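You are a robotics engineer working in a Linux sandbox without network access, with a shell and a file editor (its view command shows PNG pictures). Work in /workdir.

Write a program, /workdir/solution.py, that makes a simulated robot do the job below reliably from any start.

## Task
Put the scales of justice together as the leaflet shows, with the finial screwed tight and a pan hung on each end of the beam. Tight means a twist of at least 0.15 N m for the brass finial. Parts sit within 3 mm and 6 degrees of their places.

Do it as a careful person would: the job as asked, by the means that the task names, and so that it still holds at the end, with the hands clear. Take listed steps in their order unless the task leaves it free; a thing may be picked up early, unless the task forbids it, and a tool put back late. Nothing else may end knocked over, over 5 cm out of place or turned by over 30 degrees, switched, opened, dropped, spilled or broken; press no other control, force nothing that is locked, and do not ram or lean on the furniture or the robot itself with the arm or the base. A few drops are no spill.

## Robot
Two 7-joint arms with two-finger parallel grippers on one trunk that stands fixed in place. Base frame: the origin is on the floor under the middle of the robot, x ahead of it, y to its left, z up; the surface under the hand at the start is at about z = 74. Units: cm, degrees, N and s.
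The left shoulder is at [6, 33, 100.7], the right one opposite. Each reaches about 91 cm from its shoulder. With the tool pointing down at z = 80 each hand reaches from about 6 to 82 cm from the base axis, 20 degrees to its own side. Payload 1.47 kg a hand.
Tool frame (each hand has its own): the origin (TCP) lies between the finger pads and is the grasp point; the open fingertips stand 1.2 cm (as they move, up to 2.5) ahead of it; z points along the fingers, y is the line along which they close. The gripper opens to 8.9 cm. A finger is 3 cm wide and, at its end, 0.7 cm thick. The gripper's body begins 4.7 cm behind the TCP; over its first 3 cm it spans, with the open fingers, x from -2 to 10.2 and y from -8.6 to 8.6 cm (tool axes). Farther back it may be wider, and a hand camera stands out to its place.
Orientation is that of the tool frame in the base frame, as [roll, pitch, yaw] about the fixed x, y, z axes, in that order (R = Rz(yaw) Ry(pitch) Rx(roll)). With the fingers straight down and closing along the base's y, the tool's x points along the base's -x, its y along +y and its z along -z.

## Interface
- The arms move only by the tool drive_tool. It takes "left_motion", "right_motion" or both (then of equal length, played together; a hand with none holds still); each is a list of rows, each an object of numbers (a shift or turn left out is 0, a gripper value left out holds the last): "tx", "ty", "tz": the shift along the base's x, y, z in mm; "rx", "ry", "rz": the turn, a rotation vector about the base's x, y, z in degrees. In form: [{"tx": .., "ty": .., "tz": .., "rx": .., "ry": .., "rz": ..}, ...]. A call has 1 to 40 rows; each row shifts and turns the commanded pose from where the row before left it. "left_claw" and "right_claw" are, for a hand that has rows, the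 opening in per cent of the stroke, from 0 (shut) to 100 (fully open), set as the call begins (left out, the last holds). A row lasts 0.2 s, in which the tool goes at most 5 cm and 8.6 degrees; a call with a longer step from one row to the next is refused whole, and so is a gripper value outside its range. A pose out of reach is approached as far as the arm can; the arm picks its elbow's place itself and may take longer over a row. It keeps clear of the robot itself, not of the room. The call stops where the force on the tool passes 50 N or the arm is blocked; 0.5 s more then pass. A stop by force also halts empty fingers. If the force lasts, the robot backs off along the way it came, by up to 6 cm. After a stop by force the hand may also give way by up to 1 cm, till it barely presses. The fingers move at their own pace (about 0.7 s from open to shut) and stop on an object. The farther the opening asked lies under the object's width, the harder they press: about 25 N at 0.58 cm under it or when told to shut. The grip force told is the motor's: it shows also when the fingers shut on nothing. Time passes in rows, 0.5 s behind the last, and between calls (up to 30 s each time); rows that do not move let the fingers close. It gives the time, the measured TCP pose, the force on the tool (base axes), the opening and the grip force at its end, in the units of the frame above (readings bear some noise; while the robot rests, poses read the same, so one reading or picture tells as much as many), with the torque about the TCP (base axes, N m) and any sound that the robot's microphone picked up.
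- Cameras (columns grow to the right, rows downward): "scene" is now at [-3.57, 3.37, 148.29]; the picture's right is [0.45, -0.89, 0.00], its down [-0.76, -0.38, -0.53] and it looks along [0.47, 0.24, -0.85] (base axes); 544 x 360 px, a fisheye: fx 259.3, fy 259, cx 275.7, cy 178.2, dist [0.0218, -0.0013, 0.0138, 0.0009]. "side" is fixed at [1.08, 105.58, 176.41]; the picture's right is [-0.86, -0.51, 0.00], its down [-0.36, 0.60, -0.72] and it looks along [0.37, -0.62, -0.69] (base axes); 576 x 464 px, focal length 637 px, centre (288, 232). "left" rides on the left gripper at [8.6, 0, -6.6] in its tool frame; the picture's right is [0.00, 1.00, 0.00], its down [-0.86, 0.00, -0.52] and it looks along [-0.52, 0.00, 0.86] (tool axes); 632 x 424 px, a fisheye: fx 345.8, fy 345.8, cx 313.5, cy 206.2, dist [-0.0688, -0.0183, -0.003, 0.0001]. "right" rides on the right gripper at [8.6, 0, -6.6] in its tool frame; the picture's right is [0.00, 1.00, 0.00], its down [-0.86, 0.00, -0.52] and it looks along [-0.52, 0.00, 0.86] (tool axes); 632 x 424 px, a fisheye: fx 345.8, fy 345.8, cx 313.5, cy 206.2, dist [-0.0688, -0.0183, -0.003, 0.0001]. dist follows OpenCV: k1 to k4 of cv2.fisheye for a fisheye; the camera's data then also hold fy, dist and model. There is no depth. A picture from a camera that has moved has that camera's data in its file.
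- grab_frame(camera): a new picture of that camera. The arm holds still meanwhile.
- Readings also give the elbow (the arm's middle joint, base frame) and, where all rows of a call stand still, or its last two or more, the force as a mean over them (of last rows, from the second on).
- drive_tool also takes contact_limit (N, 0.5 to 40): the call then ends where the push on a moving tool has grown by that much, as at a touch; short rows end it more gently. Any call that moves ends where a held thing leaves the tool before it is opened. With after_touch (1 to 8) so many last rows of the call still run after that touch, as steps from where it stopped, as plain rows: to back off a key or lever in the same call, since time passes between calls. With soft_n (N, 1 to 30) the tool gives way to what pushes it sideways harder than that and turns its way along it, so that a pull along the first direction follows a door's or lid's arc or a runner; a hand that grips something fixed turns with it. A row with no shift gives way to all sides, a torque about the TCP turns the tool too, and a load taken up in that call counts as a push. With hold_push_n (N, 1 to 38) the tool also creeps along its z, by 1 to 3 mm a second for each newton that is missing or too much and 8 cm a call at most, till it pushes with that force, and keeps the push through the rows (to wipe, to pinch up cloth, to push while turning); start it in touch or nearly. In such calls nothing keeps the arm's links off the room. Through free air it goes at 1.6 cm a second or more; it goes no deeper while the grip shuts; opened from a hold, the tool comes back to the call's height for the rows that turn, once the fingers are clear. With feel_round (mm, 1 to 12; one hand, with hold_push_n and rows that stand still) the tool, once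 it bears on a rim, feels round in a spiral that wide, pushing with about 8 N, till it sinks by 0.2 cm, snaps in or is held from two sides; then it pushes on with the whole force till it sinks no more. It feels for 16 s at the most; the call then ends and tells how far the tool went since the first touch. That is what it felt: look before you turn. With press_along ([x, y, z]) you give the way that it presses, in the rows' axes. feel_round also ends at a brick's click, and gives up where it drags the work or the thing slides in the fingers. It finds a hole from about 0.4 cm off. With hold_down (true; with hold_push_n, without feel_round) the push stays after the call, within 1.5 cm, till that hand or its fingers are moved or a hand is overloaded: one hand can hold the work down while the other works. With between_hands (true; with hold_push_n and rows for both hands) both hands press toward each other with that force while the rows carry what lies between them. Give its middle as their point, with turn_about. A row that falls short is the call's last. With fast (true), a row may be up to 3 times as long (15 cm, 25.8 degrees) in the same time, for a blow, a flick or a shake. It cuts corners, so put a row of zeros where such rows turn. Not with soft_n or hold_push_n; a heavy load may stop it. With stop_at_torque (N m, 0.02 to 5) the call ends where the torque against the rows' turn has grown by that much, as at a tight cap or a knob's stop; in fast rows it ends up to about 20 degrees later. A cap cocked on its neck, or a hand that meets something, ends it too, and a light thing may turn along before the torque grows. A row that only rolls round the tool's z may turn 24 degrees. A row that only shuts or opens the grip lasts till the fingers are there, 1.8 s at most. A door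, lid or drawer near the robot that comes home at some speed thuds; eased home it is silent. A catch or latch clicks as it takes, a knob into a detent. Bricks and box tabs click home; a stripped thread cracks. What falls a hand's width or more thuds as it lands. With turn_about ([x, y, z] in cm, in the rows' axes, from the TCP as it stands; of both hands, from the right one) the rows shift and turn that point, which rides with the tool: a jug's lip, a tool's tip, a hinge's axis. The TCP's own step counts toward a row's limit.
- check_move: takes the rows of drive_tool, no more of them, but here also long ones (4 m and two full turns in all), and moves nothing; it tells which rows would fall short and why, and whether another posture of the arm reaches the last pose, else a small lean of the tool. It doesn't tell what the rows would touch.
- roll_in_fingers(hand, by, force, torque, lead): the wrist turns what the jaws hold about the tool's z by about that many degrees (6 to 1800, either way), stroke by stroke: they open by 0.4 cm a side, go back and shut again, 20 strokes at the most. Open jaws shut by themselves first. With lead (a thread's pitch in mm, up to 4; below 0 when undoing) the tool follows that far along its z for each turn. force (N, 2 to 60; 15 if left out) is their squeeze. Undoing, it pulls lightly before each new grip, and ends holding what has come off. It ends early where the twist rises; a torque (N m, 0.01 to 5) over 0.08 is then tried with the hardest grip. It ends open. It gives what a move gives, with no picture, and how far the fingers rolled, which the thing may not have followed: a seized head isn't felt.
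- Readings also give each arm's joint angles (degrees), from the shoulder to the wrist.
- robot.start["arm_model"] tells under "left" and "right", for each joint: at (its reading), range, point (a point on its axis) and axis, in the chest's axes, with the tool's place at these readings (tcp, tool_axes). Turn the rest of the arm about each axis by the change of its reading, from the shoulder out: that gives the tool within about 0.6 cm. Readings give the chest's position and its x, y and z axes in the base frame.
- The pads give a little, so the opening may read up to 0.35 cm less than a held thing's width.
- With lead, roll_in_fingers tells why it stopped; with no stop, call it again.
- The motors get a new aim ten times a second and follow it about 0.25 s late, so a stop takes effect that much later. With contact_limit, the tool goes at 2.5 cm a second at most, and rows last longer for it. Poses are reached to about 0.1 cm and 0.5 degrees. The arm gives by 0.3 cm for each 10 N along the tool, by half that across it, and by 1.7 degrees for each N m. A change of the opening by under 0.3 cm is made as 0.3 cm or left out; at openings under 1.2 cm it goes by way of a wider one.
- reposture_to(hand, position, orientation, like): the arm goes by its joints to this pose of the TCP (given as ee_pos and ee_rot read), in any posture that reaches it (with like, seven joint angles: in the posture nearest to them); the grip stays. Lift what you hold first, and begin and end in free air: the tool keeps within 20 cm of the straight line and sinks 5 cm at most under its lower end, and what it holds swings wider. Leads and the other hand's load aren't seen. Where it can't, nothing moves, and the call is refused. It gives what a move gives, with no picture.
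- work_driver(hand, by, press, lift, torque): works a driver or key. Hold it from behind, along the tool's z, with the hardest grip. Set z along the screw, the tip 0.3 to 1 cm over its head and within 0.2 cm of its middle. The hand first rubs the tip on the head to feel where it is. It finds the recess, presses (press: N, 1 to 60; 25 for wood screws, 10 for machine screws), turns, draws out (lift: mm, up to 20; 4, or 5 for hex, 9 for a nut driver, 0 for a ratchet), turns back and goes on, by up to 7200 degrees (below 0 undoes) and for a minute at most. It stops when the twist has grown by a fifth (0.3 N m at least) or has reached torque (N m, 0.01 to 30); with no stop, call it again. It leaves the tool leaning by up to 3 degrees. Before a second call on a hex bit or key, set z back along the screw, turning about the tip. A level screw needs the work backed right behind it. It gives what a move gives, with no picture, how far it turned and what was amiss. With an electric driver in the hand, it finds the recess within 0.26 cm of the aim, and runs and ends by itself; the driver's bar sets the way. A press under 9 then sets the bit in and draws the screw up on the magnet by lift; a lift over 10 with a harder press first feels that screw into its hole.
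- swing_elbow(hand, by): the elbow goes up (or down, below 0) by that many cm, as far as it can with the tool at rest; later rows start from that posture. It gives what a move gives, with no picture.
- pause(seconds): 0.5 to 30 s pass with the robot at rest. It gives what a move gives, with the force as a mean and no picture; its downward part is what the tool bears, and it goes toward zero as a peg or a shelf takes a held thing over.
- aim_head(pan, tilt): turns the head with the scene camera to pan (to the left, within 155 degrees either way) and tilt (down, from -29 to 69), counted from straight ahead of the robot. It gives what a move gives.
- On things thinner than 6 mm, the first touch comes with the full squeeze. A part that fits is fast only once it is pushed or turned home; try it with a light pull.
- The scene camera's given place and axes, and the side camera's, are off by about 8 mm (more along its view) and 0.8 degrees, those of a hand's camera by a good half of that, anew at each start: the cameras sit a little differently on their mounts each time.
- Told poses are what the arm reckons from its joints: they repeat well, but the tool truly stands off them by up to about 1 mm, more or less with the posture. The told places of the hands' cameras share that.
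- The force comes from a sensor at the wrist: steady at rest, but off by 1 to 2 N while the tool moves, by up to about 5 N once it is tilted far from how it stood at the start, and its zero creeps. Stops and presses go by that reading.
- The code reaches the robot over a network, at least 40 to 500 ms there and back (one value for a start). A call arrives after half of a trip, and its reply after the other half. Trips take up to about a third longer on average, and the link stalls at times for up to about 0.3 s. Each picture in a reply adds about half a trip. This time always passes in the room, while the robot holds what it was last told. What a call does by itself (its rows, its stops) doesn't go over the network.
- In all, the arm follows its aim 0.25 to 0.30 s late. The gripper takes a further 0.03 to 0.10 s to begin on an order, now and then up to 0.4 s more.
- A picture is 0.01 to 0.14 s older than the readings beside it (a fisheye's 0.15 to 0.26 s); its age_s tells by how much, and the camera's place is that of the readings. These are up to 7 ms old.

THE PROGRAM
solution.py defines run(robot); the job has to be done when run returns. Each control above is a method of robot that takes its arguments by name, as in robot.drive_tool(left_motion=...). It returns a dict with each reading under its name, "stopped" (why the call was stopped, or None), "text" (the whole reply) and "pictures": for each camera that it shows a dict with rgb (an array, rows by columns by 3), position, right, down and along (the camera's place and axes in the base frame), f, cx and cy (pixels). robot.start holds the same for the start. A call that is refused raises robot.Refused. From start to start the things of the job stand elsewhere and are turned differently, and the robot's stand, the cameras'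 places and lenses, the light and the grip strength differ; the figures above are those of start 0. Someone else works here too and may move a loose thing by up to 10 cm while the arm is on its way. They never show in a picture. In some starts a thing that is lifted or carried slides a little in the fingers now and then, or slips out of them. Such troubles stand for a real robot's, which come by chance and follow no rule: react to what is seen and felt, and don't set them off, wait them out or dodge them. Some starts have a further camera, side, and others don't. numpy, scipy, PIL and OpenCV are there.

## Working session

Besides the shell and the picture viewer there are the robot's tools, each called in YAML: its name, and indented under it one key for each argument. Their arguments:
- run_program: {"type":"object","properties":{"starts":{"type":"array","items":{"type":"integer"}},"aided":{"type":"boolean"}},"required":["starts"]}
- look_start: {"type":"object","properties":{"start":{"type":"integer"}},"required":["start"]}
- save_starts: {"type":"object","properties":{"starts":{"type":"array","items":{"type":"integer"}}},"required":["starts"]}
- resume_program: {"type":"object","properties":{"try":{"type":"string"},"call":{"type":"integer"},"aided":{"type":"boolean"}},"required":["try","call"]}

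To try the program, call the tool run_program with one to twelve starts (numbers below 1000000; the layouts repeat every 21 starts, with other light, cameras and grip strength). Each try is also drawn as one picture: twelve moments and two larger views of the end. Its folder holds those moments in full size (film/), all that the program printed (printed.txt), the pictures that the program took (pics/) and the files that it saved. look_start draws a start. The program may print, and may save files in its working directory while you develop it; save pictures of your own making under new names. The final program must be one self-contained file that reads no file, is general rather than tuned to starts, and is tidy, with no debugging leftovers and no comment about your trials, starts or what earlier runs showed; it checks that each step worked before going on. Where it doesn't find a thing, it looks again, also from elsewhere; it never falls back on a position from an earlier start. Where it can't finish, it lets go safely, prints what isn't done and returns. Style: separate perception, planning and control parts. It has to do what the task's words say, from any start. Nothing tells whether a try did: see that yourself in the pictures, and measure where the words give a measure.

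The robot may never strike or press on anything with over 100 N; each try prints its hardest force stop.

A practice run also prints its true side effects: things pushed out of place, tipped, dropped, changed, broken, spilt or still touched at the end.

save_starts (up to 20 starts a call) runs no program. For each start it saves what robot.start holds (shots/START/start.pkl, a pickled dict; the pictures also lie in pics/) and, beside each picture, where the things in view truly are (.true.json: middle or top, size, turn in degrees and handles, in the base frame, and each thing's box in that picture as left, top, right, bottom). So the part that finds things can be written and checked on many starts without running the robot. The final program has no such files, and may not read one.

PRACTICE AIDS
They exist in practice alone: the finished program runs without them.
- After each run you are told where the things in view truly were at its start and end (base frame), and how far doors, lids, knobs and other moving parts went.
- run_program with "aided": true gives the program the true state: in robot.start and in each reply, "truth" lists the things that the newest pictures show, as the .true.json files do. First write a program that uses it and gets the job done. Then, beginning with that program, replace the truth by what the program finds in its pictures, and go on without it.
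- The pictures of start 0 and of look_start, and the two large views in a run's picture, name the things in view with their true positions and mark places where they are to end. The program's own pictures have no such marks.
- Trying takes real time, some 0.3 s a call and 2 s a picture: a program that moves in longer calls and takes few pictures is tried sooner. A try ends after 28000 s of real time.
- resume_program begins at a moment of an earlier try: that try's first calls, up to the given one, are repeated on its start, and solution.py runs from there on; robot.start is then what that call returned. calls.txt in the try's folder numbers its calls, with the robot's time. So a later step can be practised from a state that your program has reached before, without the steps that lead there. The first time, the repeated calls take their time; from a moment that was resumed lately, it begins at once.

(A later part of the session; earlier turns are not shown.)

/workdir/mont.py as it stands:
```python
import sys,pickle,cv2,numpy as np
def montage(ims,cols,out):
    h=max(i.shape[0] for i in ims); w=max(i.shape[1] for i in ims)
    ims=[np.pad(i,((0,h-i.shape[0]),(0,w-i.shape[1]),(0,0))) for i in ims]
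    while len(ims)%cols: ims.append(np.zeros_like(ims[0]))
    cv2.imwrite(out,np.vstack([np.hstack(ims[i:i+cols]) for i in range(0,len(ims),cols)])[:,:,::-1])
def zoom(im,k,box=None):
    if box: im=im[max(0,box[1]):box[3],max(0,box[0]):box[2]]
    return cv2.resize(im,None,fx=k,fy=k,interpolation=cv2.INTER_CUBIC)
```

```bash
cd /workdir && cat cover.py && cat dev.py && cat build.sh ed.py
```

```text
import os; os.environ['OMP_NUM_THREADS']='1'
from dev import *
P=planner(0); lay=pickle.load(open('layouts.pkl','rb'))
for kind,idx in eval(sys.argv[1]):
    rng=np.random.default_rng(0); att=RESTS[kind][idx][0]; res={}
    for n in range(int(sys.argv[2])):
        L=Thing('leaflet',dict(lay[n%21])['leaflet']); sp=Space([L],74.0)
        T=turn(Z,rng.uniform(0,360))@resting(kind,att); gap=(0.1,1.0,3.0)[n%3]
        T=L.pose@shift(-gap-apply(T,SHAPES[kind].corners)[:,0].max(),rng.uniform(-21,21))@T; T[2,3]+=74-L.pose[2,3]
        gs=grasps_at(kind,T); c=np.array([g.carries for g in gs])
        ok=np.isfinite(np.minimum(*[P.rate(h,kind,gs,table_site(T),sp)[0] for h in HANDS]))
        res[gap]=res.get(gap,'')+('T' if (ok&c).any() else 'd' if ok.any() else '.')
    print(kind,idx,' '.join('%s:%s'%x for x in res.items()),flush=True)
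import pickle,glob,json,time,sys
for f in sorted(glob.glob('/workdir/src/*.py')): exec(compile(open(f).read(),f,'exec'))
sys.path.insert(0,'/workdir')
from mont import *
np.set_printoptions(precision=3,suppress=True,linewidth=170)
def overlay(view,pieces,box=True,size=620,screens=(),camera=None):
    cam=view.pose if camera is None else camera; pts=[];found=[]
    hands=[view.fingers]
    for i,p in enumerate(pieces):
        t=Trace(view,cam,p,[(s,T) for j,(s,_,T) in enumerate(pieces) if j!=i]+list(screens)+(hands if p[1]!='dark' else []),2)
        if len(t.pixels)==0: continue
        o,w=t.offsets(np.zeros(2),1.7); pts.append(t.pixels); found.append((t.pixels+t.normals*o[:,None])[w>0])
    if not pts: return view.rgb
    pts=np.vstack(pts); found=np.vstack(found)
    lo=np.maximum(pts.min(0)-10,0).astype(int); hi=np.minimum(pts.max(0)+10,view.size).astype(int)
    if not box: lo=np.zeros(2,int); hi=view.size
    k=min(8,size/max(hi-lo)); im=zoom(view.rgb,k,(*lo,*hi))
    for P,c in ((found,(0,255,0)),(pts,(255,0,0))):
        for a in P: cv2.circle(im,tuple(((a-lo+.5)*k-.5).round().astype(int).tolist()),1,c,-1)
    return im
NAMES={'marble plinth':'plinth','reeded column':'column','balance beam':'beam','hanging pan':'pan','brass finial':'finial'}
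def report(sc,truth):
    for t in truth:
        if t['name'] not in NAMES: print('  ',t); continue
        k=NAMES[t['name']]; c=[p for p in sc.parts if p.kind==k]
        if not c: print('  MISSING',k); continue
        p=min(c,key=lambda p:np.linalg.norm(p.middle-t['centre']))
        yaw=heading(p.pose) if k!='finial' else np.degrees(np.arctan2(p.pose[1,2],p.pose[0,2]))
        print('  ',k,(p.middle-t['centre']).round(2),round((yaw-t['yaw']+90)%180-90,1) if k!='column' else '',round(getattr(p,'fit',0),2),end=';')
    print()
def load(run,n):
    d=pickle.load(open(f'/workdir/runs/{run}/view{n:03d}.pkl','rb')); s=d['state']; sc=Scene()
    sc.calibration.mean,sc.calibration.information,sc.calibrated=s['cal'][0].copy(),s['cal'][1].copy(),s['cal'][2]
    sc.parts=[Thing(*p) for p in s['parts']]; sc.mounted+=s['mounted']; sc.fallen=s['fallen']
    if sc.plinth: sc.plinth.mounted=sc.mounted
    sc.held=s['held'] and Thing(*s['held']); sc.leaflet=None if s['leaflet'] is None else Thing('leaflet',s['leaflet'])
    if sc.held: sc.held.pose=d['tool']@inv(s['grasp'][0])
    return sc,loadview(run,n,sc),d
def loadview(run,n,sc):
    d=pickle.load(open(f'/workdir/runs/{run}/view{n:03d}.pkl','rb'))
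    p=dict(d['picture']); p['rgb']=cv2.imdecode(p['rgb'],1)
    return View(d['hand'],p,sc.calibration,d['tool'],d['opening'])
def planner(n=0): return Planner(pickle.load(open(f'/workdir/shots/{n}/start.pkl','rb')))
def space(sc,*wo): return Space([t for t in sc.parts+[sc.leaflet] if t and t not in wo],sc.calibration.table)
#!/bin/bash
# usage: build.sh [extra dev files...]
cd /workdir; cat src/*.py "$@" > solution.py; python3 -m py_compile solution.py
def sub(p,*pairs):
    s=open('/workdir/src/'+p).read()
    for a,b in pairs:
        assert s.count(a)==1,(p,a,s.count(a)); s=s.replace(a,b)
    open('/workdir/src/'+p,'w').write(s)
def span(p,a,b,new):
    s=open('/workdir/src/'+p).read(); i=s.index(a); j=s.index(b,i) if b else len(s); open('/workdir/src/'+p,'w').write(s[:i]+new+s[j:])
```

```bash
cd /workdir && cat src/g_planner.py
```

```text
# ---------------------------------------------------------------------------
# Planning: clearances, routes and the choice of grasps
# ---------------------------------------------------------------------------

HOVER = 8.0              # how far the open hand stands back for a look before it takes a part
PLAY = 1.4               # how much wider than a part the fingers open
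HANDLING = 4.0           # the cost of one more pick and place, against the costs of awkward grasps
SHUN = 2.5               # the cost of a pose that has led to trouble
EASY_TILT = dict.fromkeys(SHAPES, 25) | {"finial": 45}   # degrees of the hand's lean at a seat that cost 1
LINK_RADIUS = 5.5
BULGES = ((-7, 0), (0, 10), (0, -10), (-15, 0), (-10, 15), (-10, -15), (8, 0), (16, 0), (-24, 0))   # detours of a route
TABLE = ((20, -55), (110, 75))   # the corners of its top, roughly
ROLL = 30                # how far a fallen part may roll

# Zones of the table, as x and y spans, in which parts are set down; both hands reach the middle.
MIDDLE = ((42, 62), (-16, 20))
SIDES = [((46, 66), (28, 48)), ((46, 66), (-32, -16)), ((46, 66), (12, 44)), ((46, 66), (-28, 0))]

# A beam that is held by its faces cannot be set down flat; let go like this, it tips onto its underside.
TIPPED = [shift(z=0.6) @ resting("beam", turn(X, roll)) for roll in (48, -48)]

Site = namedtuple("Site", "pose way rest")               # way: the offsets through which a part comes in, if lifted
Move = namedtuple("Move", "cost hand grasp tool site")   # tool: where the hand takes the part


def table_site(T, rest=None):
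    """A place on the table, with the pose in which a part that is left there comes to rest. Seats have none."""
    return Site(T, [2.5 * Z], T if rest is None else rest)


def seats(plinth, kind):
    """The free seats for a kind of part. Each way ends just over the first touch."""
    if kind != "pan":
        height = {"column": STEP_TOP, "beam": STEP_TOP + COLUMN_HEIGHT, "finial": THREAD_TOP}[kind]
        return [Site(plinth.pose @ shift(z=height), [(STUD_TOP - height + gap) * Z for gap in (2.0, 0.45)], None)]
    beam = plinth.pose @ dict(plinth.mounted)["beam"]
    hung = [plinth.pose @ offset for other, offset in plinth.mounted if other == "pan"]
    ends = beam @ turn(Z, np.array([0, 180])) @ shift(PIN_SPAN, 0, BEAM_HEIGHT - BOSS_BOTTOM)
    ways = [np.array([start, (2.3, 0, 2.6), (0, 0, 2.6), (0, 0, 2.0)])
            for start in ((6.3, 0, 2.6), (2.3, 5.9, 2.6), (2.3, -5.9, 2.6))]
    return [Site(end, list(way @ end[:3, :3].T), None)
            for end in ends if all(apart(end, pan)[0] > PIN_SPAN for pan in hung) for way in ways]


def stages(plinth):
    """Each kind that is yet to be mounted, with the scales as they will stand by then."""
    for kind in PARTS[1 + len(plinth.mounted):]:
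        yield kind, plinth
        plinth = plinth.moved(np.eye(4))
        plinth.mounted.append((kind, inv(plinth.pose) @ seats(plinth, kind)[0].pose))


def nearest_hold(kind, sites, grasp, tool):
    """The site, and the tool pose that holds a part there, which lie nearest to a tool pose."""
    holds = [(site, hold) for site in sites for hold in site.pose @ symmetries(kind) @ grasp.tool]
    return min(holds, key=lambda pair: np.dot(apart(pair[1], tool), (1, 0.2)))


def exposure(points):
    """How far a part that fell at these points could roll past the table's edge."""
    xy = np.asarray(points)[..., :2]
    return np.maximum(ROLL - np.minimum(xy - TABLE[0], TABLE[1] - xy).min(-1), 0)


def hand_points(opening):
    """The hand's boxes, with room to spare round all but the fingers' ends, and their corners."""
    boxes = np.vstack([hand_boxes(opening), [CAMERA_BOX]])
    boxes[4:] += (-0.5, 0.5)
    return boxes, np.array([(x, y, z) for xs, ys, zs in boxes for x in xs for y in ys for z in zs])


class Space:
    """The room that the table and some things leave free."""

    def __init__(self, things, table):
        self.things, self.table = things, table
        self.cloud = np.vstack([thing.cloud for thing in things] + [[(0, 0, -1e3)]])
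        self.tree = cKDTree(self.cloud)

    def plus(self, thing):
        return Space(self.things + [thing], self.table)

    def top(self, kinds):
        return max([thing.cloud[:, 2].max() for thing in self.things if thing.kind in kinds] + [self.table])

    def free_spots(self, zones):
        """The roomiest spot in each of these zones of the table, all well apart."""
        chosen = []
        for (x0, x1), (y0, y1) in zones:
            spots = np.array([(x, y, self.table) for x in range(x0, x1 + 1, 4) for y in range(y0, y1 + 1, 4)], float)
            room = cKDTree(self.cloud[:-1, :2]).query(spots[:, :2])[0]
            merit = np.minimum(room, 18) - 0.1 * np.linalg.norm(spots - spots.mean(0), axis=1) - 0.4 * exposure(spots)
            for other in chosen:
                merit -= 100 * (np.linalg.norm(spots - other, axis=1) < 12)
            chosen.append(spots[merit.argmax()])
        return chosen

    def distance(self, points):
        return np.minimum(self.tree.query(points, distance_upper_bound=10)[0], 10)

    def hand_gap(self, tools, opening):
        """How far the hand stays from the things (3 cm at most); negative where it meets the table."""
        boxes, corners = hand_points(opening)
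        gaps = np.where(apply(tools, corners)[..., 2].min(1) > self.table + 0.07, 3.0, -1.0)
        bounds = np.stack([corners.min(0), corners.max(0)], -1)[None]
        for chunk in np.array_split(np.flatnonzero(gaps > 0), 1 + len(tools) // 100):
            if len(chunk):
                near = self.cloud[cKDTree(tools[chunk, :3, 3]).query(self.cloud)[0] < 30]
                local = apply(inv(tools[chunk]), near)
                index = np.nonzero(box_distance(local, bounds) < 3)
                np.minimum.at(gaps, chunk[index[0]], box_distance(local[index], boxes))
        return gaps

    def link_gap(self, arm, joints):
        """How far the forearm and the wrist stay from the things and the table."""
        points = arm.forward(joints)[1]
        spine = np.concatenate([np.linspace(points[:, 3], points[:, 4], 8), points[None, :, 6]])
        return np.minimum(self.distance(spine), spine[..., 2] - self.table).min(0) - LINK_RADIUS

    def admits(self, kind, site, gap):
        """Whether a part keeps this far from the things at a site and on its way there."""
        places = pose(p=np.array(site.way + [np.zeros(3)])) @ site.pose
        return self.load_gap(places, SHAPES[kind].cloud).min() > gap

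    def load_gap(self, tools, load):
        return self.distance(apply(tools, load)).min(1) if len(load) else np.full(len(tools), 10.0)


class Planner:
    def __init__(self, start):
        self.arms = {hand: Arm(start, hand) for hand in HANDS}
        self.shunned = []        # (hand, tool pose, cost) for what has led to trouble in the present step

    def shun(self, hand, tools):
        """The extra cost of tool poses within about 4 cm or 25 degrees of those that led to trouble."""
        return sum(np.where(np.linalg.norm((tools - tool) * (7, 7, 7, 1), axis=(1, 2)) < 4, cost, 0)
                   for other, tool, cost in self.shunned if other == hand)

    def burden(self, hand, tools, openings, space):
        """How awkward each tool pose is; infinite if it is out of reach or not clear."""
        gaps, cost = np.zeros(len(tools)), np.full(len(tools), np.inf)
        near = self.arms[hand].stretch(tools) < LONGEST_STRETCH + 0.5
        for opening in np.unique(openings[near]):
            gaps[near & (openings == opening)] = space.hand_gap(tools[near & (openings == opening)], opening)
        clear = gaps > 0.07
        if clear.any():
            joints, awkward = self.arms[hand].postures(tools[clear])
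            awkward[space.link_gap(self.arms[hand], joints) < 1] = np.inf
            cost[clear] = awkward + np.maximum(1 - gaps[clear], 0)
        return cost

    def rate(self, hand, kind, grasps, site, space):
        """The cost of each grasp at a site, and the tool pose of its best look-alike.

        The hand has to be clear on its way in, and should have room overhead on its way out."""
        alike = site.pose @ symmetries(kind)[:, None] @ np.array([grasp.tool for grasp in grasps])
        tools, widths = alike.reshape(-1, 4, 4), np.tile([grasp.width for grasp in grasps], len(alike))
        tilt = 180 - lean(tools)
        at_seat = np.where(tilt < 65, (tilt / EASY_TILT[kind]) ** 2 + 8 * np.maximum(-tools[:, 2, 0], 0), np.inf)
        cost = self.shun(hand, tools) + (at_seat if site.rest is None else np.zeros(len(tools)))
        stations = [(tools, widths)] + [(tools @ shift(z=-back), widths + PLAY) for back in (0, HOVER / 2, HOVER)]
        stations += [(shift(*offset) @ tools, widths) for offset in site.way]
        worst = np.where(np.isfinite(cost), 0, np.inf)
        for poses, openings in stations:
            alive = np.isfinite(worst)
            if alive.any():
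                worst[alive] = np.maximum(worst[alive], self.burden(hand, poses[alive], openings[alive], space))
        leaning = np.isfinite(worst) & (tilt > 20)
        if leaning.any():
            overhead = [space.hand_gap(shift(z=up) @ tools[leaning] @ shift(z=-HOVER), widths[leaning].max() + PLAY)
                        for up in (4, 8, 12)]
            worst[leaning] += 2 * HANDLING * (np.min(overhead, axis=0) < 1.5)
        cost = (cost + worst + 0.2 * (1 - tools[:, 0, 0])).reshape(alike.shape[:2])
        return cost.min(0), alike[cost.argmin(0), np.arange(len(grasps))]

    def spare_sites(self, kind, zones, space):
        """Places in these zones of the table where a part can be set down and taken anew."""
        sites = []
        for spot in space.free_spots(zones):
            for attitude, yaws in RESTS[kind][:2 if kind in ROUND else 1]:
                for place in shift(*spot) @ turn(Z, np.arange(0, yaws[-1] + 1, 30)):
                    sites.append(table_site(place @ resting(kind, attitude)))
                    if kind == "beam":
                        sites += [table_site(place @ tipped, sites[-1].rest) for tipped in TIPPED]
        return [site for site in sites if space.admits(kind, site, 2.5)]

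    def choose(self, thing, seats, space, holding=None):
        """The first move of the easiest way to bring a part to one of its seats, or None.

        With no seats given it is put aside. Holding is the hand and the grasp, if the part
        is in a hand already; with no way to a seat it is then put aside as well."""
        grasps = [grasp for grasp in grasps_at(thing.kind, thing.pose) if grasp.carries] + ([holding[1]] if holding else [])
        own = np.array([grasp.cost for grasp in grasps])

        def rated(site):
            return np.array([self.rate(hand, thing.kind, grasps, site, space)[0] for hand in HANDS])

        first, tools = zip(*(self.rate(hand, thing.kind, grasps, table_site(thing.pose), space) for hand in HANDS))
        if holding:
            first = np.full(np.shape(first), np.inf)
            first[HANDS.index(holding[0]), -1] = 0
        if not np.isfinite(first).any():
            return None
        never = np.full(np.shape(first), np.inf)
        sites, arriving, leaving = [None] + seats, [never] + [rated(site) for site in seats], [first] + [never] * len(seats)
        for zones, enough in (([], 2 * HANDLING), ([MIDDLE, MIDDLE], 4 * HANDLING), (SIDES, np.inf)):
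            for site in self.spare_sites(thing.kind, zones, space):
                sites.append(site)
                arriving.append(rated(site))
                leaving.append(arriving[-1] if site.rest is site.pose else rated(table_site(site.rest)))
            pairs = np.array(leaving)[:, None] + np.array(arriving) + own + HANDLING
            graph = pairs.min((2, 3))
            totals, before = dijkstra(np.where(np.isfinite(graph), graph, 0), indices=0, return_predecessors=True)
            totals[1 + len(seats):] += (1e3 if holding else np.inf) if seats else 0
            step = 1 + np.r_[totals[1:], np.inf].argmin()
            total = np.r_[totals, np.inf][step]
            if total < enough:
                break
        if not np.isfinite(total):
            return None
        while before[step] != 0:
            step = before[step]
        h, g = np.unravel_index(pairs[0, step].argmin(), pairs.shape[2:])
        return Move(total, HANDS[h], grasps[g], tools[h][g], sites[step])

    def placing(self, hand, kind, grasp, sites, space):
        """The easiest of these sites for a part that is held so, with the tool's pose there, or None."""
        ratings = [self.rate(hand, kind, [grasp], site, space) for site in sites]
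        options = [(costs[0], site, tools[0]) for site, (costs, tools) in zip(sites, ratings) if np.isfinite(costs[0])]
        return min(options, key=lambda option: option[0])[1:] if options else None

    def workable(self, plinth, space, limit):
        """Whether each step that is left can be done with no more than this cost."""
        if len(plinth.mounted) <= 3 and self.upright_hand(finial_grip(plinth.pose), space) is None:
            return False
        return all(self.easy(kind, seats(model, kind)[:3], space.plus(model), limit) for kind, model in stages(plinth))

    def takeable(self, thing, space, limit=8):
        return self.easy(thing.kind, [table_site(thing.pose)], space, limit)

    def easy(self, kind, sites, space, limit):
        """Whether a part can be held at one of these sites with no more than this cost."""
        grasps = sorted((g for g in grasps_at(kind, sites[0].pose) if g.carries and g.cost < limit), key=lambda g: g.cost)
        batches = [grasps[first:first + 40] for first in range(0, len(grasps), 40)]
        return any((self.rate(hand, kind, batch, site, space)[0] + [g.cost for g in batch]).min() < limit
                   for batch in batches for site in sites for hand in HANDS)

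    def upright_hand(self, point, space):
        """The hand and tool pose that can best roll the finial with the TCP at this point, or None."""
        tools = np.array([hand_down(point, azimuth) for azimuth in range(-180, 180, 15)])
        if space.hand_gap(tools, 2 * FINIAL_RADIUS + PLAY).min() < 0.07:
            return None
        costs = []
        for hand in HANDS:
            joints, cost = self.arms[hand].postures(np.vstack([tools, shift(z=3) @ tools]))
            costs.append(cost.reshape(2, -1).max(0) + np.abs(joints[:len(tools), 6]) / 180 + self.shun(hand, tools))
        h, t = np.unravel_index(np.argmin(costs), np.shape(costs))
        return (HANDS[h], tools[t]) if np.isfinite(costs[h][t]) else None

    def drag(self, thing, space, suits):
        """The shortest slide of a thing over the table that makes it suit, as a Move, or None."""
        grasps = fitting(apply(inv(thing.pose), thing.cloud), grasps_at(thing.kind, thing.pose))
        moves = []
        for hand in HANDS if grasps else []:
            costs, tools = self.rate(hand, thing.kind, grasps, table_site(thing.pose), space)
            moves += [Move(cost + g.cost, hand, g, tool, None) for cost, g, tool in zip(costs, grasps, tools) if cost < np.inf]
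        moves = sorted(moves, key=lambda move: move.cost)[:8]
        centre = shift(*thing.pose[:2, 3])
        slides = [(np.hypot(x, y) + abs(yaw) / 6, shift(x, y) @ centre @ turn(Z, yaw) @ inv(centre))
                  for x in range(-21, 7, 3) for y in range(-15, 16, 3) for yaw in (0, 25, -25, 50, -50)]
        for _, slide in sorted(slides, key=lambda pair: pair[0])[1:] if moves else []:
            site = Site(slide @ thing.pose, [], slide @ thing.pose)
            clear = next((move for move in moves if self.slides_freely(thing, move._replace(site=site), space)), None)
            if clear and suits(thing.moved(slide)):
                return clear._replace(site=site)
        return None

    def slides_freely(self, thing, move, space):
        """Whether a drag keeps both the thing and the hand clear."""
        motions = np.vstack([[thing.pose], line(thing.pose, move.site.pose)]) @ inv(thing.pose)
        gaps = space.load_gap(motions, thing.cloud)
        if gaps.min() < min(1.5, gaps[0] - 0.15) or gaps[-1] < 1.5:
            return False
        tools = np.vstack([motions @ move.tool, [motions[-1] @ move.tool @ shift(z=-HOVER)]])
        return np.isfinite(self.burden(move.hand, tools, np.full(len(tools), move.grasp.width + PLAY), space)).all()

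    def retreat(self, hand, tool):
        """The pose to which a hand draws back along its fingers, as far as the arm's reach lets it."""
        tools = tool @ pose(p=np.outer(np.linspace(HOVER, 3, 6), -Z))
        within = self.arms[hand].stretch(tools) < LONGEST_STRETCH + 0.3
        return tools[within.argmax() if within.any() else -1]

    def climb(self, hand, tool, height):
        """A path up by this height that draws in where the arm's reach ends, or None."""
        arm = self.arms[hand]
        inward = unit((arm.shoulder - tool[:3, 3]) * (1, 1, 0))
        rises, pulls = np.linspace(0, height, 2 + int(height / 2))[1:], np.arange(0, 18, 1.5)
        tools = pose(p=rises[:, None, None] * Z + pulls[:, None] * inward) @ tool
        within = arm.stretch(tools) < LONGEST_STRETCH - 0.7 * (rises[:, None] > 2)
        if not within.any(1).all():
            return None
        return np.vstack([[tool], tools[np.arange(len(rises)), within.argmax(1)]])

    def ways_up(self, hand, tool, height):
        """Paths up by this height: at once, or after drawing back along the fingers."""
        for back in (0, 3, 6, 9):
            drawn = shift(z=0.1 * back) @ tool @ shift(z=-back)
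            rest = self.climb(hand, drawn, max(height - (drawn - tool)[2, 3], 0.01))
            if rest is not None:
                yield np.vstack([[tool], line(tool, drawn), rest[1:]])

    def route(self, hand, joints, start, goal, opening, load, space):
        """A clear path for the tool: up, across and down.

        The load, a held part's points in the tool frame, is kept away from the table's edges if it can be."""
        arm = self.arms[hand]
        outline = np.vstack([hand_points(opening)[1], load])

        def lowest(tools):
            return apply(tools, outline)[..., 2].min(-1)

        def gaps(tools):
            return np.minimum(space.hand_gap(tools, opening), space.load_gap(tools, load))

        def clear(path):
            needed = np.min([np.linalg.norm((path[:, :3, 3] - end[:3, 3]) / (4, 4, 40), axis=1) + 0.7 * gap - 0.1
                             for end, gap in zip((start, goal), at_ends)], axis=0)
            return (gaps(path) >= np.minimum(needed, 2.0)).all()

        def passable(path):
            passed = arm.follow(path, joints) if clear(path) else None
            return passed is not None and space.link_gap(arm, passed).min() > 0.5

        at_ends = gaps(np.array([start, goal]))
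        distance, angle = apart(start, goal)
        if distance < 6 and angle < 30 and passable(line(start, goal)):
            return line(start, goal)
        tall = ("column", "pan") if len(load) else ("column", "pan", "plinth", "finial")
        safe = max(space.top(tall) + 2.5, space.table + 6, min(lowest(goal), space.table + 22))
        for level in safe + np.array([0, 5, 10, -4, -8]):
            up, down = (next(filter(clear, self.ways_up(hand, end, level - lowest(end))), None) for end in (start, goal))
            risen = arm.follow(up, joints) if up is not None and down is not None else None
            if risen is None:
                continue
            arrived = arm.postures(down[-1:])[0][0]
            count = int(max(apart(up[-1], down[-1])[0] / 1.2, np.abs(arrived - risen[-1]).max() / 4)) + 3
            shares = np.linspace(0, 1, count)
            swing = arm.forward(risen[-1] + shares[:, None] * (arrived - risen[-1]))[0]
            bumps = np.sin(np.pi * np.array([shares, shares ** 2.5, (1 - shares) ** 2.5]))
            direct = (np.linspace(up[-1], down[-1], count) - swing)[:, :3, 3] * (1, 1, 0)
            detours = [(0, 0, 0), direct] + [np.outer(bump, (*bulge, 0)) for bulge in BULGES for bump in bumps]
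            ways = [pose(p=detour) @ swing for detour in detours]
            if len(load):
                ways.sort(key=lambda way: (exposure(way[:, :3, 3]).max() - exposure(way[[0, -1], :3, 3]).max()) // 3)
            for across in ways:
                across[:, 2, 3] += np.maximum(level - lowest(across), 0)
                path = np.vstack([up[1:], across[1:-1], down[::-1]])
                if passable(path):
                    return path
        return None
```

```bash
cd /workdir && sed -n 1,320p src/i_job.py
```

```text
# ---------------------------------------------------------------------------
# Control: getting about and looking, with one hand at a time
# ---------------------------------------------------------------------------

PARKS = {"left": hand_down((44, 52, 108)), "right": hand_down((44, -52, 108))}
LOOKOUTS = [
    {"left": [((58, 40, 103), 0, 35), ((58, 24, 103), 90, 15), ((58, 32, 103), -90, 15)],
     "right": [((58, -8, 103), 0, 35), ((58, -6, 103), -70, 12), ((58, -6, 103), 110, 15)]},
    {"left": [((44, 48, 104), 20, 15), ((64, 50, 103), 60, 25), ((62, 16, 103), 0, 30), ((42, 16, 104), -60, 10)],
     "right": [((44, -26, 104), -20, 15), ((64, -28, 103), -60, 25), ((64, 2, 103), 50, 25), ((42, -2, 104), 60, 10)]},
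]
FEELER = 3.0             # N, the touch that ends a careful move


class Worker:
    def __init__(self, robot):
        self.hands, self.planner, self.scene = Hands(robot), Planner(robot.start), Scene()
        self.hand = None         # the working hand; the other one is parked
        self.grasp = None        # how it holds a part, as last measured
        self.way_back = []       # the poses by which it came into a tight place

    @property
    def tool(self):
        return self.hands.tool(self.hand)

    def space(self, *without):
        things = [thing for thing in self.scene.parts + [self.scene.leaflet] if thing and thing not in without]
        return Space(things, self.scene.calibration.table)

    def route(self, goal):
        held = self.scene.held
        load = apply(inv(self.grasp.tool), SHAPES[held.kind].cloud) if held else np.zeros((0, 3))
        return self.planner.route(self.hand, self.hands.joints(self.hand), self.tool, goal,
                                  self.hands.opening(self.hand), load, self.space())

    def plain_posture(self, tool):
        return self.planner.arms[self.hand].postures(tool[None])[0][0]

    def back_off(self):
        while self.way_back:
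            self.hands.straight(self.hand, self.way_back.pop(), 1.0)

    def park(self, routed=True):
        """Take the hand aside and bring its arm into its plainest posture. With no route, it feels its way up first."""
        self.back_off()
        park = PARKS[self.hand]
        if routed and (path := self.route(park)) is not None:
            self.hands.follow(self.hand, path)
        elif ways := list(self.planner.ways_up(self.hand, self.tool, park[2, 3] - self.tool[2, 3])):
            path = max(ways, key=lambda way: self.space().hand_gap(way[1:], self.hands.opening(self.hand)).min())
            self.hands.follow(self.hand, path, 0.5, contact_limit=2 * FEELER)
        if self.tool[2, 3] < park[2, 3] - 4:
            path = self.route(shift(*5 * unit((park - self.tool)[:3, 3] * (1, 1, 0))) @ self.tool)
            if path is not None:
                self.hands.follow(self.hand, path)
            raise Trouble(f"the {self.hand} hand could not rise high enough for its arm to swing freely")
        self.hands.reposture(self.hand, park, self.plain_posture(park))

    def use(self, hand, opening):
        """Work with this hand from now on; an arm that has wound itself up is straightened."""
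        self.back_off()
        if self.hand and (self.hand != hand or np.abs(self.plain_posture(self.tool) - self.hands.joints(hand)).max() > 45):
            self.park()
        self.hand = hand
        if abs(self.hands.opening(hand) - opening) > 0.3:
            self.hands.open(hand, opening)

    def way_to(self, goal):
        """A clear path to a pose, or None. The hand is parked first if no path leads there from where it is."""
        self.back_off()
        path = self.route(goal)
        if path is None:
            self.park()
            path = self.route(goal)
        return path

    def travel(self, goal):
        path = self.way_to(goal)
        if path is None:
            raise Blocked(f"there is no clear way for the {self.hand} hand")
        self.arrive(self.hands.follow(self.hand, path), goal)

    def creep(self, goal, step=0.5):
        """A straight move that ends at a touch."""
        self.arrive(self.hands.straight(self.hand, goal, step, contact_limit=2 * FEELER), goal)

    def arrive(self, stopped, goal):
        self.check_hold()
        distance, angle = apart(self.tool, goal)
        if distance > 0.5 or angle > 3:
            raise Trouble(f"the {self.hand} hand stayed {distance:.1f} cm and {angle:.0f} degrees short ({stopped})")

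    def check_hold(self):
        held, opening = self.scene.held, self.hands.opening(self.hand)
        if held and opening < 0.15:
            self.scene.forget(held)
            raise Surprise(f"the {held.kind} has left the fingers")
        if held and opening < self.grasp.width - 0.7:
            self.grasp = self.grasp._replace(width=opening, carries=False)
            raise Surprise(f"the {held.kind} has slid and hangs by a thinner place")

    def held_height(self):
        """How far the held part is over the table."""
        cloud = apply(self.tool @ inv(self.grasp.tool), SHAPES[self.scene.held.kind].cloud)
        return cloud[:, 2].min() - self.scene.calibration.table

    def view(self):
        picture = self.hands.picture(self.hand)
        return View(self.hand, picture, self.scene.calibration, self.tool, self.hands.opening(self.hand))

    def look(self):
        """Take a picture and bring the scene and the grasp up to date."""
        view, held = self.view(), self.scene.held
        self.check_hold()
        if held:
            held.pose = self.tool @ inv(self.grasp.tool)
            self.scene.locate_held(view)
            self.grasp = self.grasp._replace(tool=inv(held.pose) @ self.tool)
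        self.scene.update(view)
        return view

    def look_at_plinth(self):
        view = self.look()
        if not self.scene.locate_plinth([view]):
            raise Surprise("the plinth is not where it was")
        return view

    def tour(self, lookouts):
        """Pictures from those of these places that the hands can get to."""
        views = []
        for hand in sorted(lookouts, key=lambda hand: hand != self.hand):
            for lookout in lookouts[hand]:
                self.use(hand, FULL_OPENING)
                path = self.way_to(hand_down(*lookout))
                if path is not None:
                    self.hands.follow(hand, path)
                    views.append(self.view())
        return views

    def round_plinth(self):
        """Lookouts from which the plinth is seen closely and from several sides."""
        middle = self.scene.plinth.middle
        hand = HANDS[int(middle[1] < 0)]
        places = [(middle + apply(turn(Z, azimuth), (-14, 0, 18)), azimuth, 30) for azimuth in (-80, -20, 40, 100, 160)]
        costs = self.planner.arms[hand].postures(np.array([hand_down(*place) for place in places]))[1]
        return {hand: [place for place, cost in zip(places, costs) if np.isfinite(cost)][:4]}

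    def look_round_plinth(self):
        views = self.tour(self.round_plinth())
        if not views or not self.scene.locate_plinth(views):
            raise Surprise("the plinth is not where it was")
        return views


# ---------------------------------------------------------------------------
# Control: taking, leaving and mounting parts
# ---------------------------------------------------------------------------

CAUGHT = {"column": 1.0, "beam": 0.45, "finial": 0.45, "pan": 0.75}   # a part that catches stays higher over its seat
SPIRALS = {"column": 4, "beam": 1.5, "finial": 4, "pan": 4}           # mm; a caught beam is round the stud already
TIGHT = 0.15             # N m
TWIST = 0.24             # N m, well over tight and well under what turns the plinth on the table
THREAD_LEAD = 0.8        # mm


class Handler(Worker):
    def __init__(self, robot):
        super().__init__(robot)
        self.intent = None       # the hand and the tool pose that the present plan depends on

    def pick(self, thing, move):
        opening = move.grasp.width + PLAY
        self.intent = move.hand, move.tool
        self.use(move.hand, opening)
        self.travel(move.tool @ shift(z=-HOVER))
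        if not self.scene.locate(thing, [self.look()]):
            raise Surprise(f"the {thing.kind} is not where it was")
        grasp = renewed(move.grasp, move.tool, thing)
        _, tool = nearest_hold(thing.kind, [table_site(thing.pose)], grasp, move.tool)
        distance, angle = apart(tool, move.tool)
        if distance > 1 or angle > 8 or not fitting(SHAPES[thing.kind].cloud, [grasp]):
            raise Surprise(f"the {thing.kind} has moved")
        if self.space(thing).hand_gap(line(tool @ shift(z=-HOVER), tool), opening).min() < 0:
            raise Trouble(f"the {thing.kind} has to be taken another way")
        self.hands.straight(self.hand, tool @ shift(z=1 - HOVER))
        self.way_back = [tool @ shift(z=-HOVER)]
        self.creep(tool)
        self.hands.open(self.hand, 0)
        width = self.hands.opening(self.hand)
        if abs(width - grasp.width + 0.05) > 0.35:
            self.let_go(opening)
            self.scene.forget(thing)
            self.look()
            raise Trouble(f"the fingers closed to {width:.1f} cm where the {thing.kind} should be")
        self.scene.parts.remove(thing)
        self.scene.held, self.grasp, self.way_back = thing, grasp, []

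    def let_go(self, opening):
        self.hands.open(self.hand, opening)
        self.way_back = [self.planner.retreat(self.hand, self.tool)]
        self.back_off()

    def lower(self, goal, beyond=0.7):
        """Go down till the held part bears; gives how far it then is over its goal."""
        self.hands.straight(self.hand, shift(z=-beyond) @ goal, 0.25, contact_limit=FEELER)
        self.check_hold()
        return self.tool[2, 3] - goal[2, 3]

    def head_for(self, sites):
        """Carry the held part to where the way into the easiest of these sites begins; gives it and the tool's goal."""
        kind = self.scene.held.kind
        placing = self.planner.placing(self.hand, kind, self.grasp, sites, self.space())
        if placing is None:
            raise Trouble(f"the {kind} cannot be brought there as it is held")
        site, goal = placing
        self.intent = self.hand, goal
        self.travel(shift(*site.way[0]) @ goal)
        return site, goal

    def leave(self, site):
        """Let the held part go at a site on the table, and see how it has come to rest."""
        thing, self.scene.held = self.scene.held, None
        thing.pose, thing.perched = site.rest, False
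        self.scene.parts.append(thing)
        self.let_go(self.grasp.width + PLAY)
        if not self.scene.locate(thing, [self.look()]):
            self.scene.forget(thing)

    def put_down(self, site):
        kind = self.scene.held.kind
        _, goal = self.head_for([site])
        self.look()
        if not self.space().admits(kind, site, 1.0):
            raise Surprise(f"the place for the {kind} is no longer free")
        before, (_, goal) = goal, nearest_hold(kind, [site], self.grasp, goal)
        distance, angle = apart(before, goal)
        if distance > 1.5 or angle > 10:
            raise Surprise(f"the {kind} has shifted in the fingers")
        self.creep(shift(z=1.5) @ goal)
        if self.lower(goal, 0.5 if site.rest is site.pose else 0) > 0.7:
            self.look()
            if self.held_height() > 0.7:
                raise Trouble(f"the {kind} did not come down on the table")
        self.leave(site)

    def drag(self, site):
        """Slide the held part over the table; the heavy plinth is lifted just clear of it."""
        held = self.scene.held
        _, goal = nearest_hold(held.kind, [site], self.grasp, site.pose @ inv(held.pose) @ self.tool)
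        raised = shift(z=1.4 if held.kind == "plinth" else 0.05)
        self.hands.follow(self.hand, raised @ np.array([self.tool, goal]), 0.8)
        self.hands.straight(self.hand, goal)
        self.leave(site)

    def line_up(self, site, goal, stations):
        """Bring the held part along these stations of its way, steering by sight; gives the seat and the tool's goal."""
        held = self.scene.held
        for count, (here, there) in enumerate(zip(stations, stations[1:] + stations[-1:] * 3), 1):
            self.look_at_plinth()
            if held.fit < GOOD_FIT:
                raise Trouble(f"the {held.kind} is not seen in the fingers as it should be")
            before, (seat, goal) = goal, nearest_hold(held.kind, seats(self.scene.plinth, held.kind), self.grasp, goal)
            distance, angle = apart(before, goal)
            if distance > 1.5 or angle > 15:
                raise Surprise(f"the {held.kind} and its seat have shifted against each other")
            if distance > 0.3 or angle > 3:
                self.creep(shift(*here) @ goal)
            if here is not there:
                self.way_back.append(shift(*here) @ goal)
            self.creep(shift(*there) @ goal)
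            if count >= len(stations) and distance < 0.08:
                break
        return site._replace(pose=seat.pose), goal

    def insert(self, goal):
        """Slide the held part home, feeling for the hole where it catches; tells whether it got there."""
        kind, over = self.scene.held.kind, self.lower(goal)
        for _ in range(4):
            if over < CAUGHT[kind]:
                break
            self.hands.feel(self.hand, SPIRALS[kind])
            self.check_hold()
            before, over = over, self.tool[2, 3] - goal[2, 3]
            if before - over < 0.15:
                break
        return -0.55 < over < CAUGHT[kind]

    def square_up(self, goal):
        """Undo the turn that feeling round may have given the held part."""
        axis, degrees = shift(*(self.tool @ inv(self.grasp.tool))[:3, 3]), rotation_vector(self.tool, goal)[2]
        if abs(degrees) > 0.7:
            self.hands.straight(self.hand, axis @ turn(Z, degrees) @ inv(axis) @ self.tool)

    def mount(self, sites):
        kind = self.scene.held.kind
        site, goal = self.head_for(sites)
        stations = list(site.way)
        for _ in range(3):
            site, goal = self.line_up(site, goal, stations)
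            self.way_back.append(self.tool)
            if self.insert(goal):
                if kind not in ROUND:
                    self.square_up(goal)
                self.scene.held = None
                self.scene.mounted.append((kind, inv(self.scene.plinth.pose) @ site.pose))
                return self.let_go(self.grasp.width + PLAY)
            print(f"the {kind} did not go home")
            self.hands.straight(self.hand, self.way_back.pop(), 1.0)
            stations = stations[-1:]
        raise Trouble(f"the {kind} would not go to its seat")

    def grip_finial(self):
        """Set a hand upright round the finial's drum."""
        self.intent = self.planner.upright_hand(finial_grip(self.scene.plinth.pose), self.space())
        if self.intent is None:
            raise Trouble("no hand can stand upright over the finial")
        hand, tool = self.intent
        self.use(hand, 2 * FINIAL_RADIUS + PLAY)
        self.travel(shift(z=3) @ tool)
        self.look_at_plinth()
```

```bash
cd /workdir && sed -n 320,620p src/i_job.py
```

```text
        self.look_at_plinth()
        grip = finial_grip(self.scene.plinth.pose)
        if np.linalg.norm(grip - tool[:3, 3]) > 1:
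            raise Surprise("the finial is not where it was")
        tool = pose(tool[:3, :3], grip)
        self.hands.straight(hand, shift(z=2.8) @ tool)
        self.way_back = [shift(z=3) @ tool]
        self.creep(tool)

    def screw_finial(self):
        """Roll the finial down its thread till it is hard to turn; tells whether it then bears the twist."""
        self.grip_finial()
        try:
            stiff = any(self.hands.screw(self.hand, 1800, TWIST, THREAD_LEAD) for _ in range(4))
            return stiff and self.hands.bears_twist(self.hand, 1.2 * TIGHT)
        finally:
            self.let_go(2 * FINIAL_RADIUS + PLAY)

    def loosen_finial(self):
        self.grip_finial()
        try:
            self.hands.screw(self.hand, -540, 2 * TWIST, -THREAD_LEAD)
        finally:
            self.let_go(2 * FINIAL_RADIUS + PLAY)


# ---------------------------------------------------------------------------
# Control: the job, step by step
# ---------------------------------------------------------------------------

FINIAL = 2               # its place among the mounted parts
PATIENCE = 90            # moves for one step; one that fails, other than by chance, counts as four
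SEARCHES = 4             # surveys in a row that may miss a part
IN_PLACE = (0.3, 4.5)    # cm and degrees; the angle leaves room for an error in measuring it


def in_place(deviation):
    """Whether a part that is seen so far from its seat counts as mounted."""
    return deviation is not None and (np.array(apart(deviation, np.eye(4))) < IN_PLACE).all()


class Job(Handler):
    def __init__(self, robot):
        super().__init__(robot)
        self.tight = self.inspected = False
        self.setbacks = 0        # since the held part was taken
        self.searches = 0        # since all parts were last known
        self.approved = None     # where the plinth stood when it was last found workable

    def undone(self):
        steps = list(PARTS[1 + len(self.scene.mounted):])
        if not self.tight:
            steps.insert(len(steps) - steps.count("pan"), "tightening")
        return (*steps, "inspection") if not self.inspected else ()

    def start(self):
        for self.hand in HANDS:
            self.park(routed=False)

    def free_seats(self, kind, *without):
        plinth = self.scene.plinth
        if not plinth or kind != self.undone()[0]:
            return []
        return [site for site in seats(plinth, kind) if self.space(plinth, *without).admits(kind, site, 0.8)]

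    def survey(self):
        """Look the table over, from more and more places while something is missing."""
        scene, views = self.scene, []
        for lookouts in LOOKOUTS:
            views += self.tour(lookouts)
            scene.survey(views)
            if not scene.missing and all(part.fit > SURE_FIT for part in scene.parts if part.kind in scene.fallen):
                return
        if scene.plinth:
            views += self.tour(self.round_plinth())
            kind = self.undone()[0]
            sites = seats(scene.plinth, kind) if kind in PARTS else []
            scene.search(views, [(kind, site.pose) for site in sites])
            for part in scene.others():
                if part.kind == kind and part.perched:
                    self.take_as_mounted(part, sites)
        if scene.missing:
            raise Trouble("not found: " + ", ".join(scene.missing))

    def take_as_mounted(self, part, sites):
        """A part that has fallen right onto its seat stays there."""
        for site in sites:
            if any(in_place(inv(site.pose) @ T) for T in part.pose @ symmetries(part.kind)):
                self.scene.parts.remove(part)
                self.scene.mounted.append((part.kind, inv(self.scene.plinth.pose) @ site.pose))
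                return

    def measure(self, index):
        """How far a mounted part is from its seat, seen from here and, if it seems off, from other sides."""
        deviation = self.scene.deviation(index, [self.look_at_plinth()])
        return deviation if in_place(deviation) else self.scene.deviation(index, self.look_round_plinth())

    def check_seat(self, index, deviation):
        """Make sure that a part is in its place; one that is not will be taken off and mounted anew."""
        kind, offset = self.scene.mounted[index]
        if not in_place(deviation):
            del self.scene.mounted[index]
            self.scene.fallen.add(kind)
            if deviation is not None:
                self.scene.parts.append(Thing(kind, self.scene.plinth.pose @ offset @ deviation, perched=True))
            raise Surprise(f"the {kind} is not seen in its place")
        distance, angle = apart(deviation, np.eye(4))
        print(f"the {kind} sits {10 * distance:.1f} mm and {angle:.1f} degrees from its place")

    def carry_out(self, thing, move):
        self.setbacks = 0
        self.pick(thing, move)
        self.way_back = self.way_off_seat()
        self.deliver(move.site)

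    def way_off_seat(self):
        """The poses by which the held part comes free, if it was taken where it is threaded on its seat."""
        held = self.scene.held
        sites = [site for site in self.free_seats(held.kind) if apart(site.pose, held.pose)[0] < site.way[-1][2] + 0.3
                 and np.linalg.norm((site.pose - held.pose)[:2, 3]) < 1.5]
        placing = self.planner.placing(self.hand, held.kind, self.grasp, sites, self.space())
        return [shift(*offset) @ self.tool for offset in placing[0].way] if placing else []

    def deliver(self, site):
        if site.rest is None:
            self.mount(self.free_seats(self.scene.held.kind))
            index = len(self.scene.mounted) - 1
            self.check_seat(index, self.measure(index))
        elif site.way:
            self.put_down(site)
        else:
            self.tight &= self.scene.held.kind != "plinth"       # the plinth is held by the finial, which may turn
            self.drag(site)

    def slide_plinth(self, suits=lambda plinth: True):
        """The shortest slide of the plinth to where it suits and the rest of the job is easy, or None."""
        if self.undone()[0] == "tightening":     # the loose finial covers all that the plinth could be held by
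            return None
        plinth, bare = self.scene.plinth, self.space(*self.scene.parts)
        return self.planner.drag(plinth, self.space(plinth),
                                 lambda moved: suits(moved) and self.planner.workable(moved, bare, 3.5))

    def prepare(self):
        """A thing that should be moved before the next step, and the move, or None.

        That is the plinth if it is out of easy reach, or a part that the growing scales would shield."""
        plinth, bare = self.scene.plinth, self.space(*self.scene.parts)
        if self.approved is None or apart(self.approved, plinth.pose)[0] > 1:
            move = None if self.planner.workable(plinth, bare, 6) else self.slide_plinth()
            if move:
                return plinth, move
            self.approved = plinth.pose
        for kind, model in list(stages(plinth))[1:]:
            for thing in self.scene.parts:
                if thing.kind == kind and not self.planner.takeable(thing, bare.plus(model)):
                    move = self.planner.choose(thing, [], self.space(thing))
                    if move:
                        return thing, move
        return None

    def way_to_seat(self, thing, *without):
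        """The first move that brings a part to a seat, if these other things were gone, or None."""
        sites = self.free_seats(thing.kind, thing, *without)
        return self.planner.choose(thing, sites, self.space(thing, *without)) if sites else None

    def fetch(self, kind):
        """A part of this kind and the first move that brings it to its seat, else something that makes room for it."""
        things = [thing for thing in self.scene.parts if thing.kind == kind]
        options = [(thing, move) for thing in things if (move := self.way_to_seat(thing))]
        if options:
            return min(options, key=lambda option: option[1].cost)
        for thing in things:
            for other, move in self.ways_to_make_room(thing):
                if move:
                    return other, move
        raise Trouble(f"the {kind} is out of reach")

    def draw_near(self, thing, space):
        return self.planner.drag(thing, space, lambda moved: self.planner.takeable(moved, space, 2.5))

    def ways_to_make_room(self, thing):
        """Draw a part nearer, clear away what keeps it from its seat, or move the plinth."""
        plinth, planner = self.scene.plinth, self.planner
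        takeable = planner.takeable(thing, self.space(thing))
        if not takeable:
            yield thing, self.draw_near(thing, self.space(thing))
        centre = (plinth if takeable else thing).middle
        loose = sorted(self.scene.others(thing, plinth), key=lambda other: np.linalg.norm(other.middle - centre))
        for gone in (loose[:count + 1] for count in range(len(loose))):
            if self.way_to_seat(thing, *gone) or not takeable and self.draw_near(thing, self.space(thing, *gone)):
                for other in reversed(gone):
                    yield other, planner.choose(other, [], self.space(other))
                break
        rest = self.space(thing, plinth)
        if takeable:
            if not planner.workable(plinth, self.space(*self.scene.parts), 3.5):
                yield plinth, self.slide_plinth()
            yield thing, self.draw_near(thing, self.space(thing))
        elif planner.takeable(thing, rest, 4):
            yield plinth, self.slide_plinth(lambda moved: planner.takeable(thing, rest.plus(moved), 4))
        elif drag := self.draw_near(thing, rest):
            yield plinth, self.slide_plinth(lambda moved: planner.slides_freely(thing, drag, rest.plus(moved)))

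    def go_on_holding(self, to_seat):
        """Find a new way for the part that is still in the hand."""
        held = self.scene.held
        self.back_off()
        sites = self.free_seats(held.kind) if to_seat and not self.scene.missing else []
        move = self.planner.choose(held, sites, self.space(), (self.hand, self.grasp)) if self.grasp.carries else None
        if move is None:
            return self.drop_off()
        self.deliver(move.site)

    def drop_off(self):
        """Set the held part down, however it may come to rest: on the freest spot, unless it is low already."""
        if self.held_height() > 3:
            spot, = self.space().free_spots([MIDDLE])
            self.travel(hand_down(spot + 20 * Z))
        self.hands.straight(self.hand, shift(z=-self.held_height() - 0.3) @ self.tool, 0.4, contact_limit=FEELER)
        self.scene.forget(self.scene.held)
        self.let_go(max(self.grasp.width, 3) + PLAY)

    def tighten(self):
        """Screw the finial home. If it turns stiff while it is still high, it is undone for a new try."""
        stiff = self.screw_finial()
        self.scene.mounted[FINIAL] = "finial", shift(z=FINIAL_SEAT)
        if not in_place(self.measure(FINIAL)):
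            self.scene.mounted[FINIAL] = "finial", shift(z=THREAD_TOP)
            if stiff:
                self.loosen_finial()
            if self.measure(FINIAL) is None and len(self.scene.mounted) == FINIAL + 1:
                self.check_seat(FINIAL, None)
            raise Trouble("the finial has not gone down its thread")
        if not stiff:
            raise Trouble("the finial is not tight")
        print(f"the finial is home and bears a twist of over {TIGHT} N m")
        self.tight = True

    def inspect(self):
        views = self.look_round_plinth()
        for index in (FINIAL + 1, FINIAL + 2):
            self.check_seat(index, self.scene.deviation(index, views))
        self.inspected = True

    def step(self):
        if self.scene.held:
            self.go_on_holding(self.setbacks < 3)
        elif self.scene.missing:
            self.searches += 1
            self.survey()
            self.searches = 0
        elif self.undone()[0] == "inspection":
            self.inspect()
        elif job := self.prepare():
            self.carry_out(*job)
        elif self.undone()[0] == "tightening":
            self.tighten()
        else:
            self.carry_out(*self.fetch(self.undone()[0]))

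    def attempt(self, action, *arguments):
        """Carry out an action and note what goes wrong; gives how much patience that has taken."""
        self.intent = None
        try:
            action(*arguments)
        except (Trouble, ValueError, cv2.error) as trouble:
            print(trouble)
            self.setbacks += 1
            if not isinstance(trouble, Surprise):
                if self.intent:
                    self.planner.shunned.append((*self.intent, np.inf if isinstance(trouble, Blocked) else SHUN))
                return 4
        return 1

    def work(self):
        self.attempt(self.start)
        spent = Counter()
        while (steps := self.undone()) and spent[steps] < PATIENCE and self.searches < SEARCHES:
            if not spent[steps]:
                self.planner.shunned.clear()
            spent[steps] += self.attempt(self.step)
        for _ in range(3):
            if self.scene.held:
                self.attempt(self.go_on_holding, False)
        self.attempt(self.park)
        print("Not done: " + ", ".join(self.undone()) if self.undone() else "The scales are put together.")


def run(robot):
    Job(robot).work()
```

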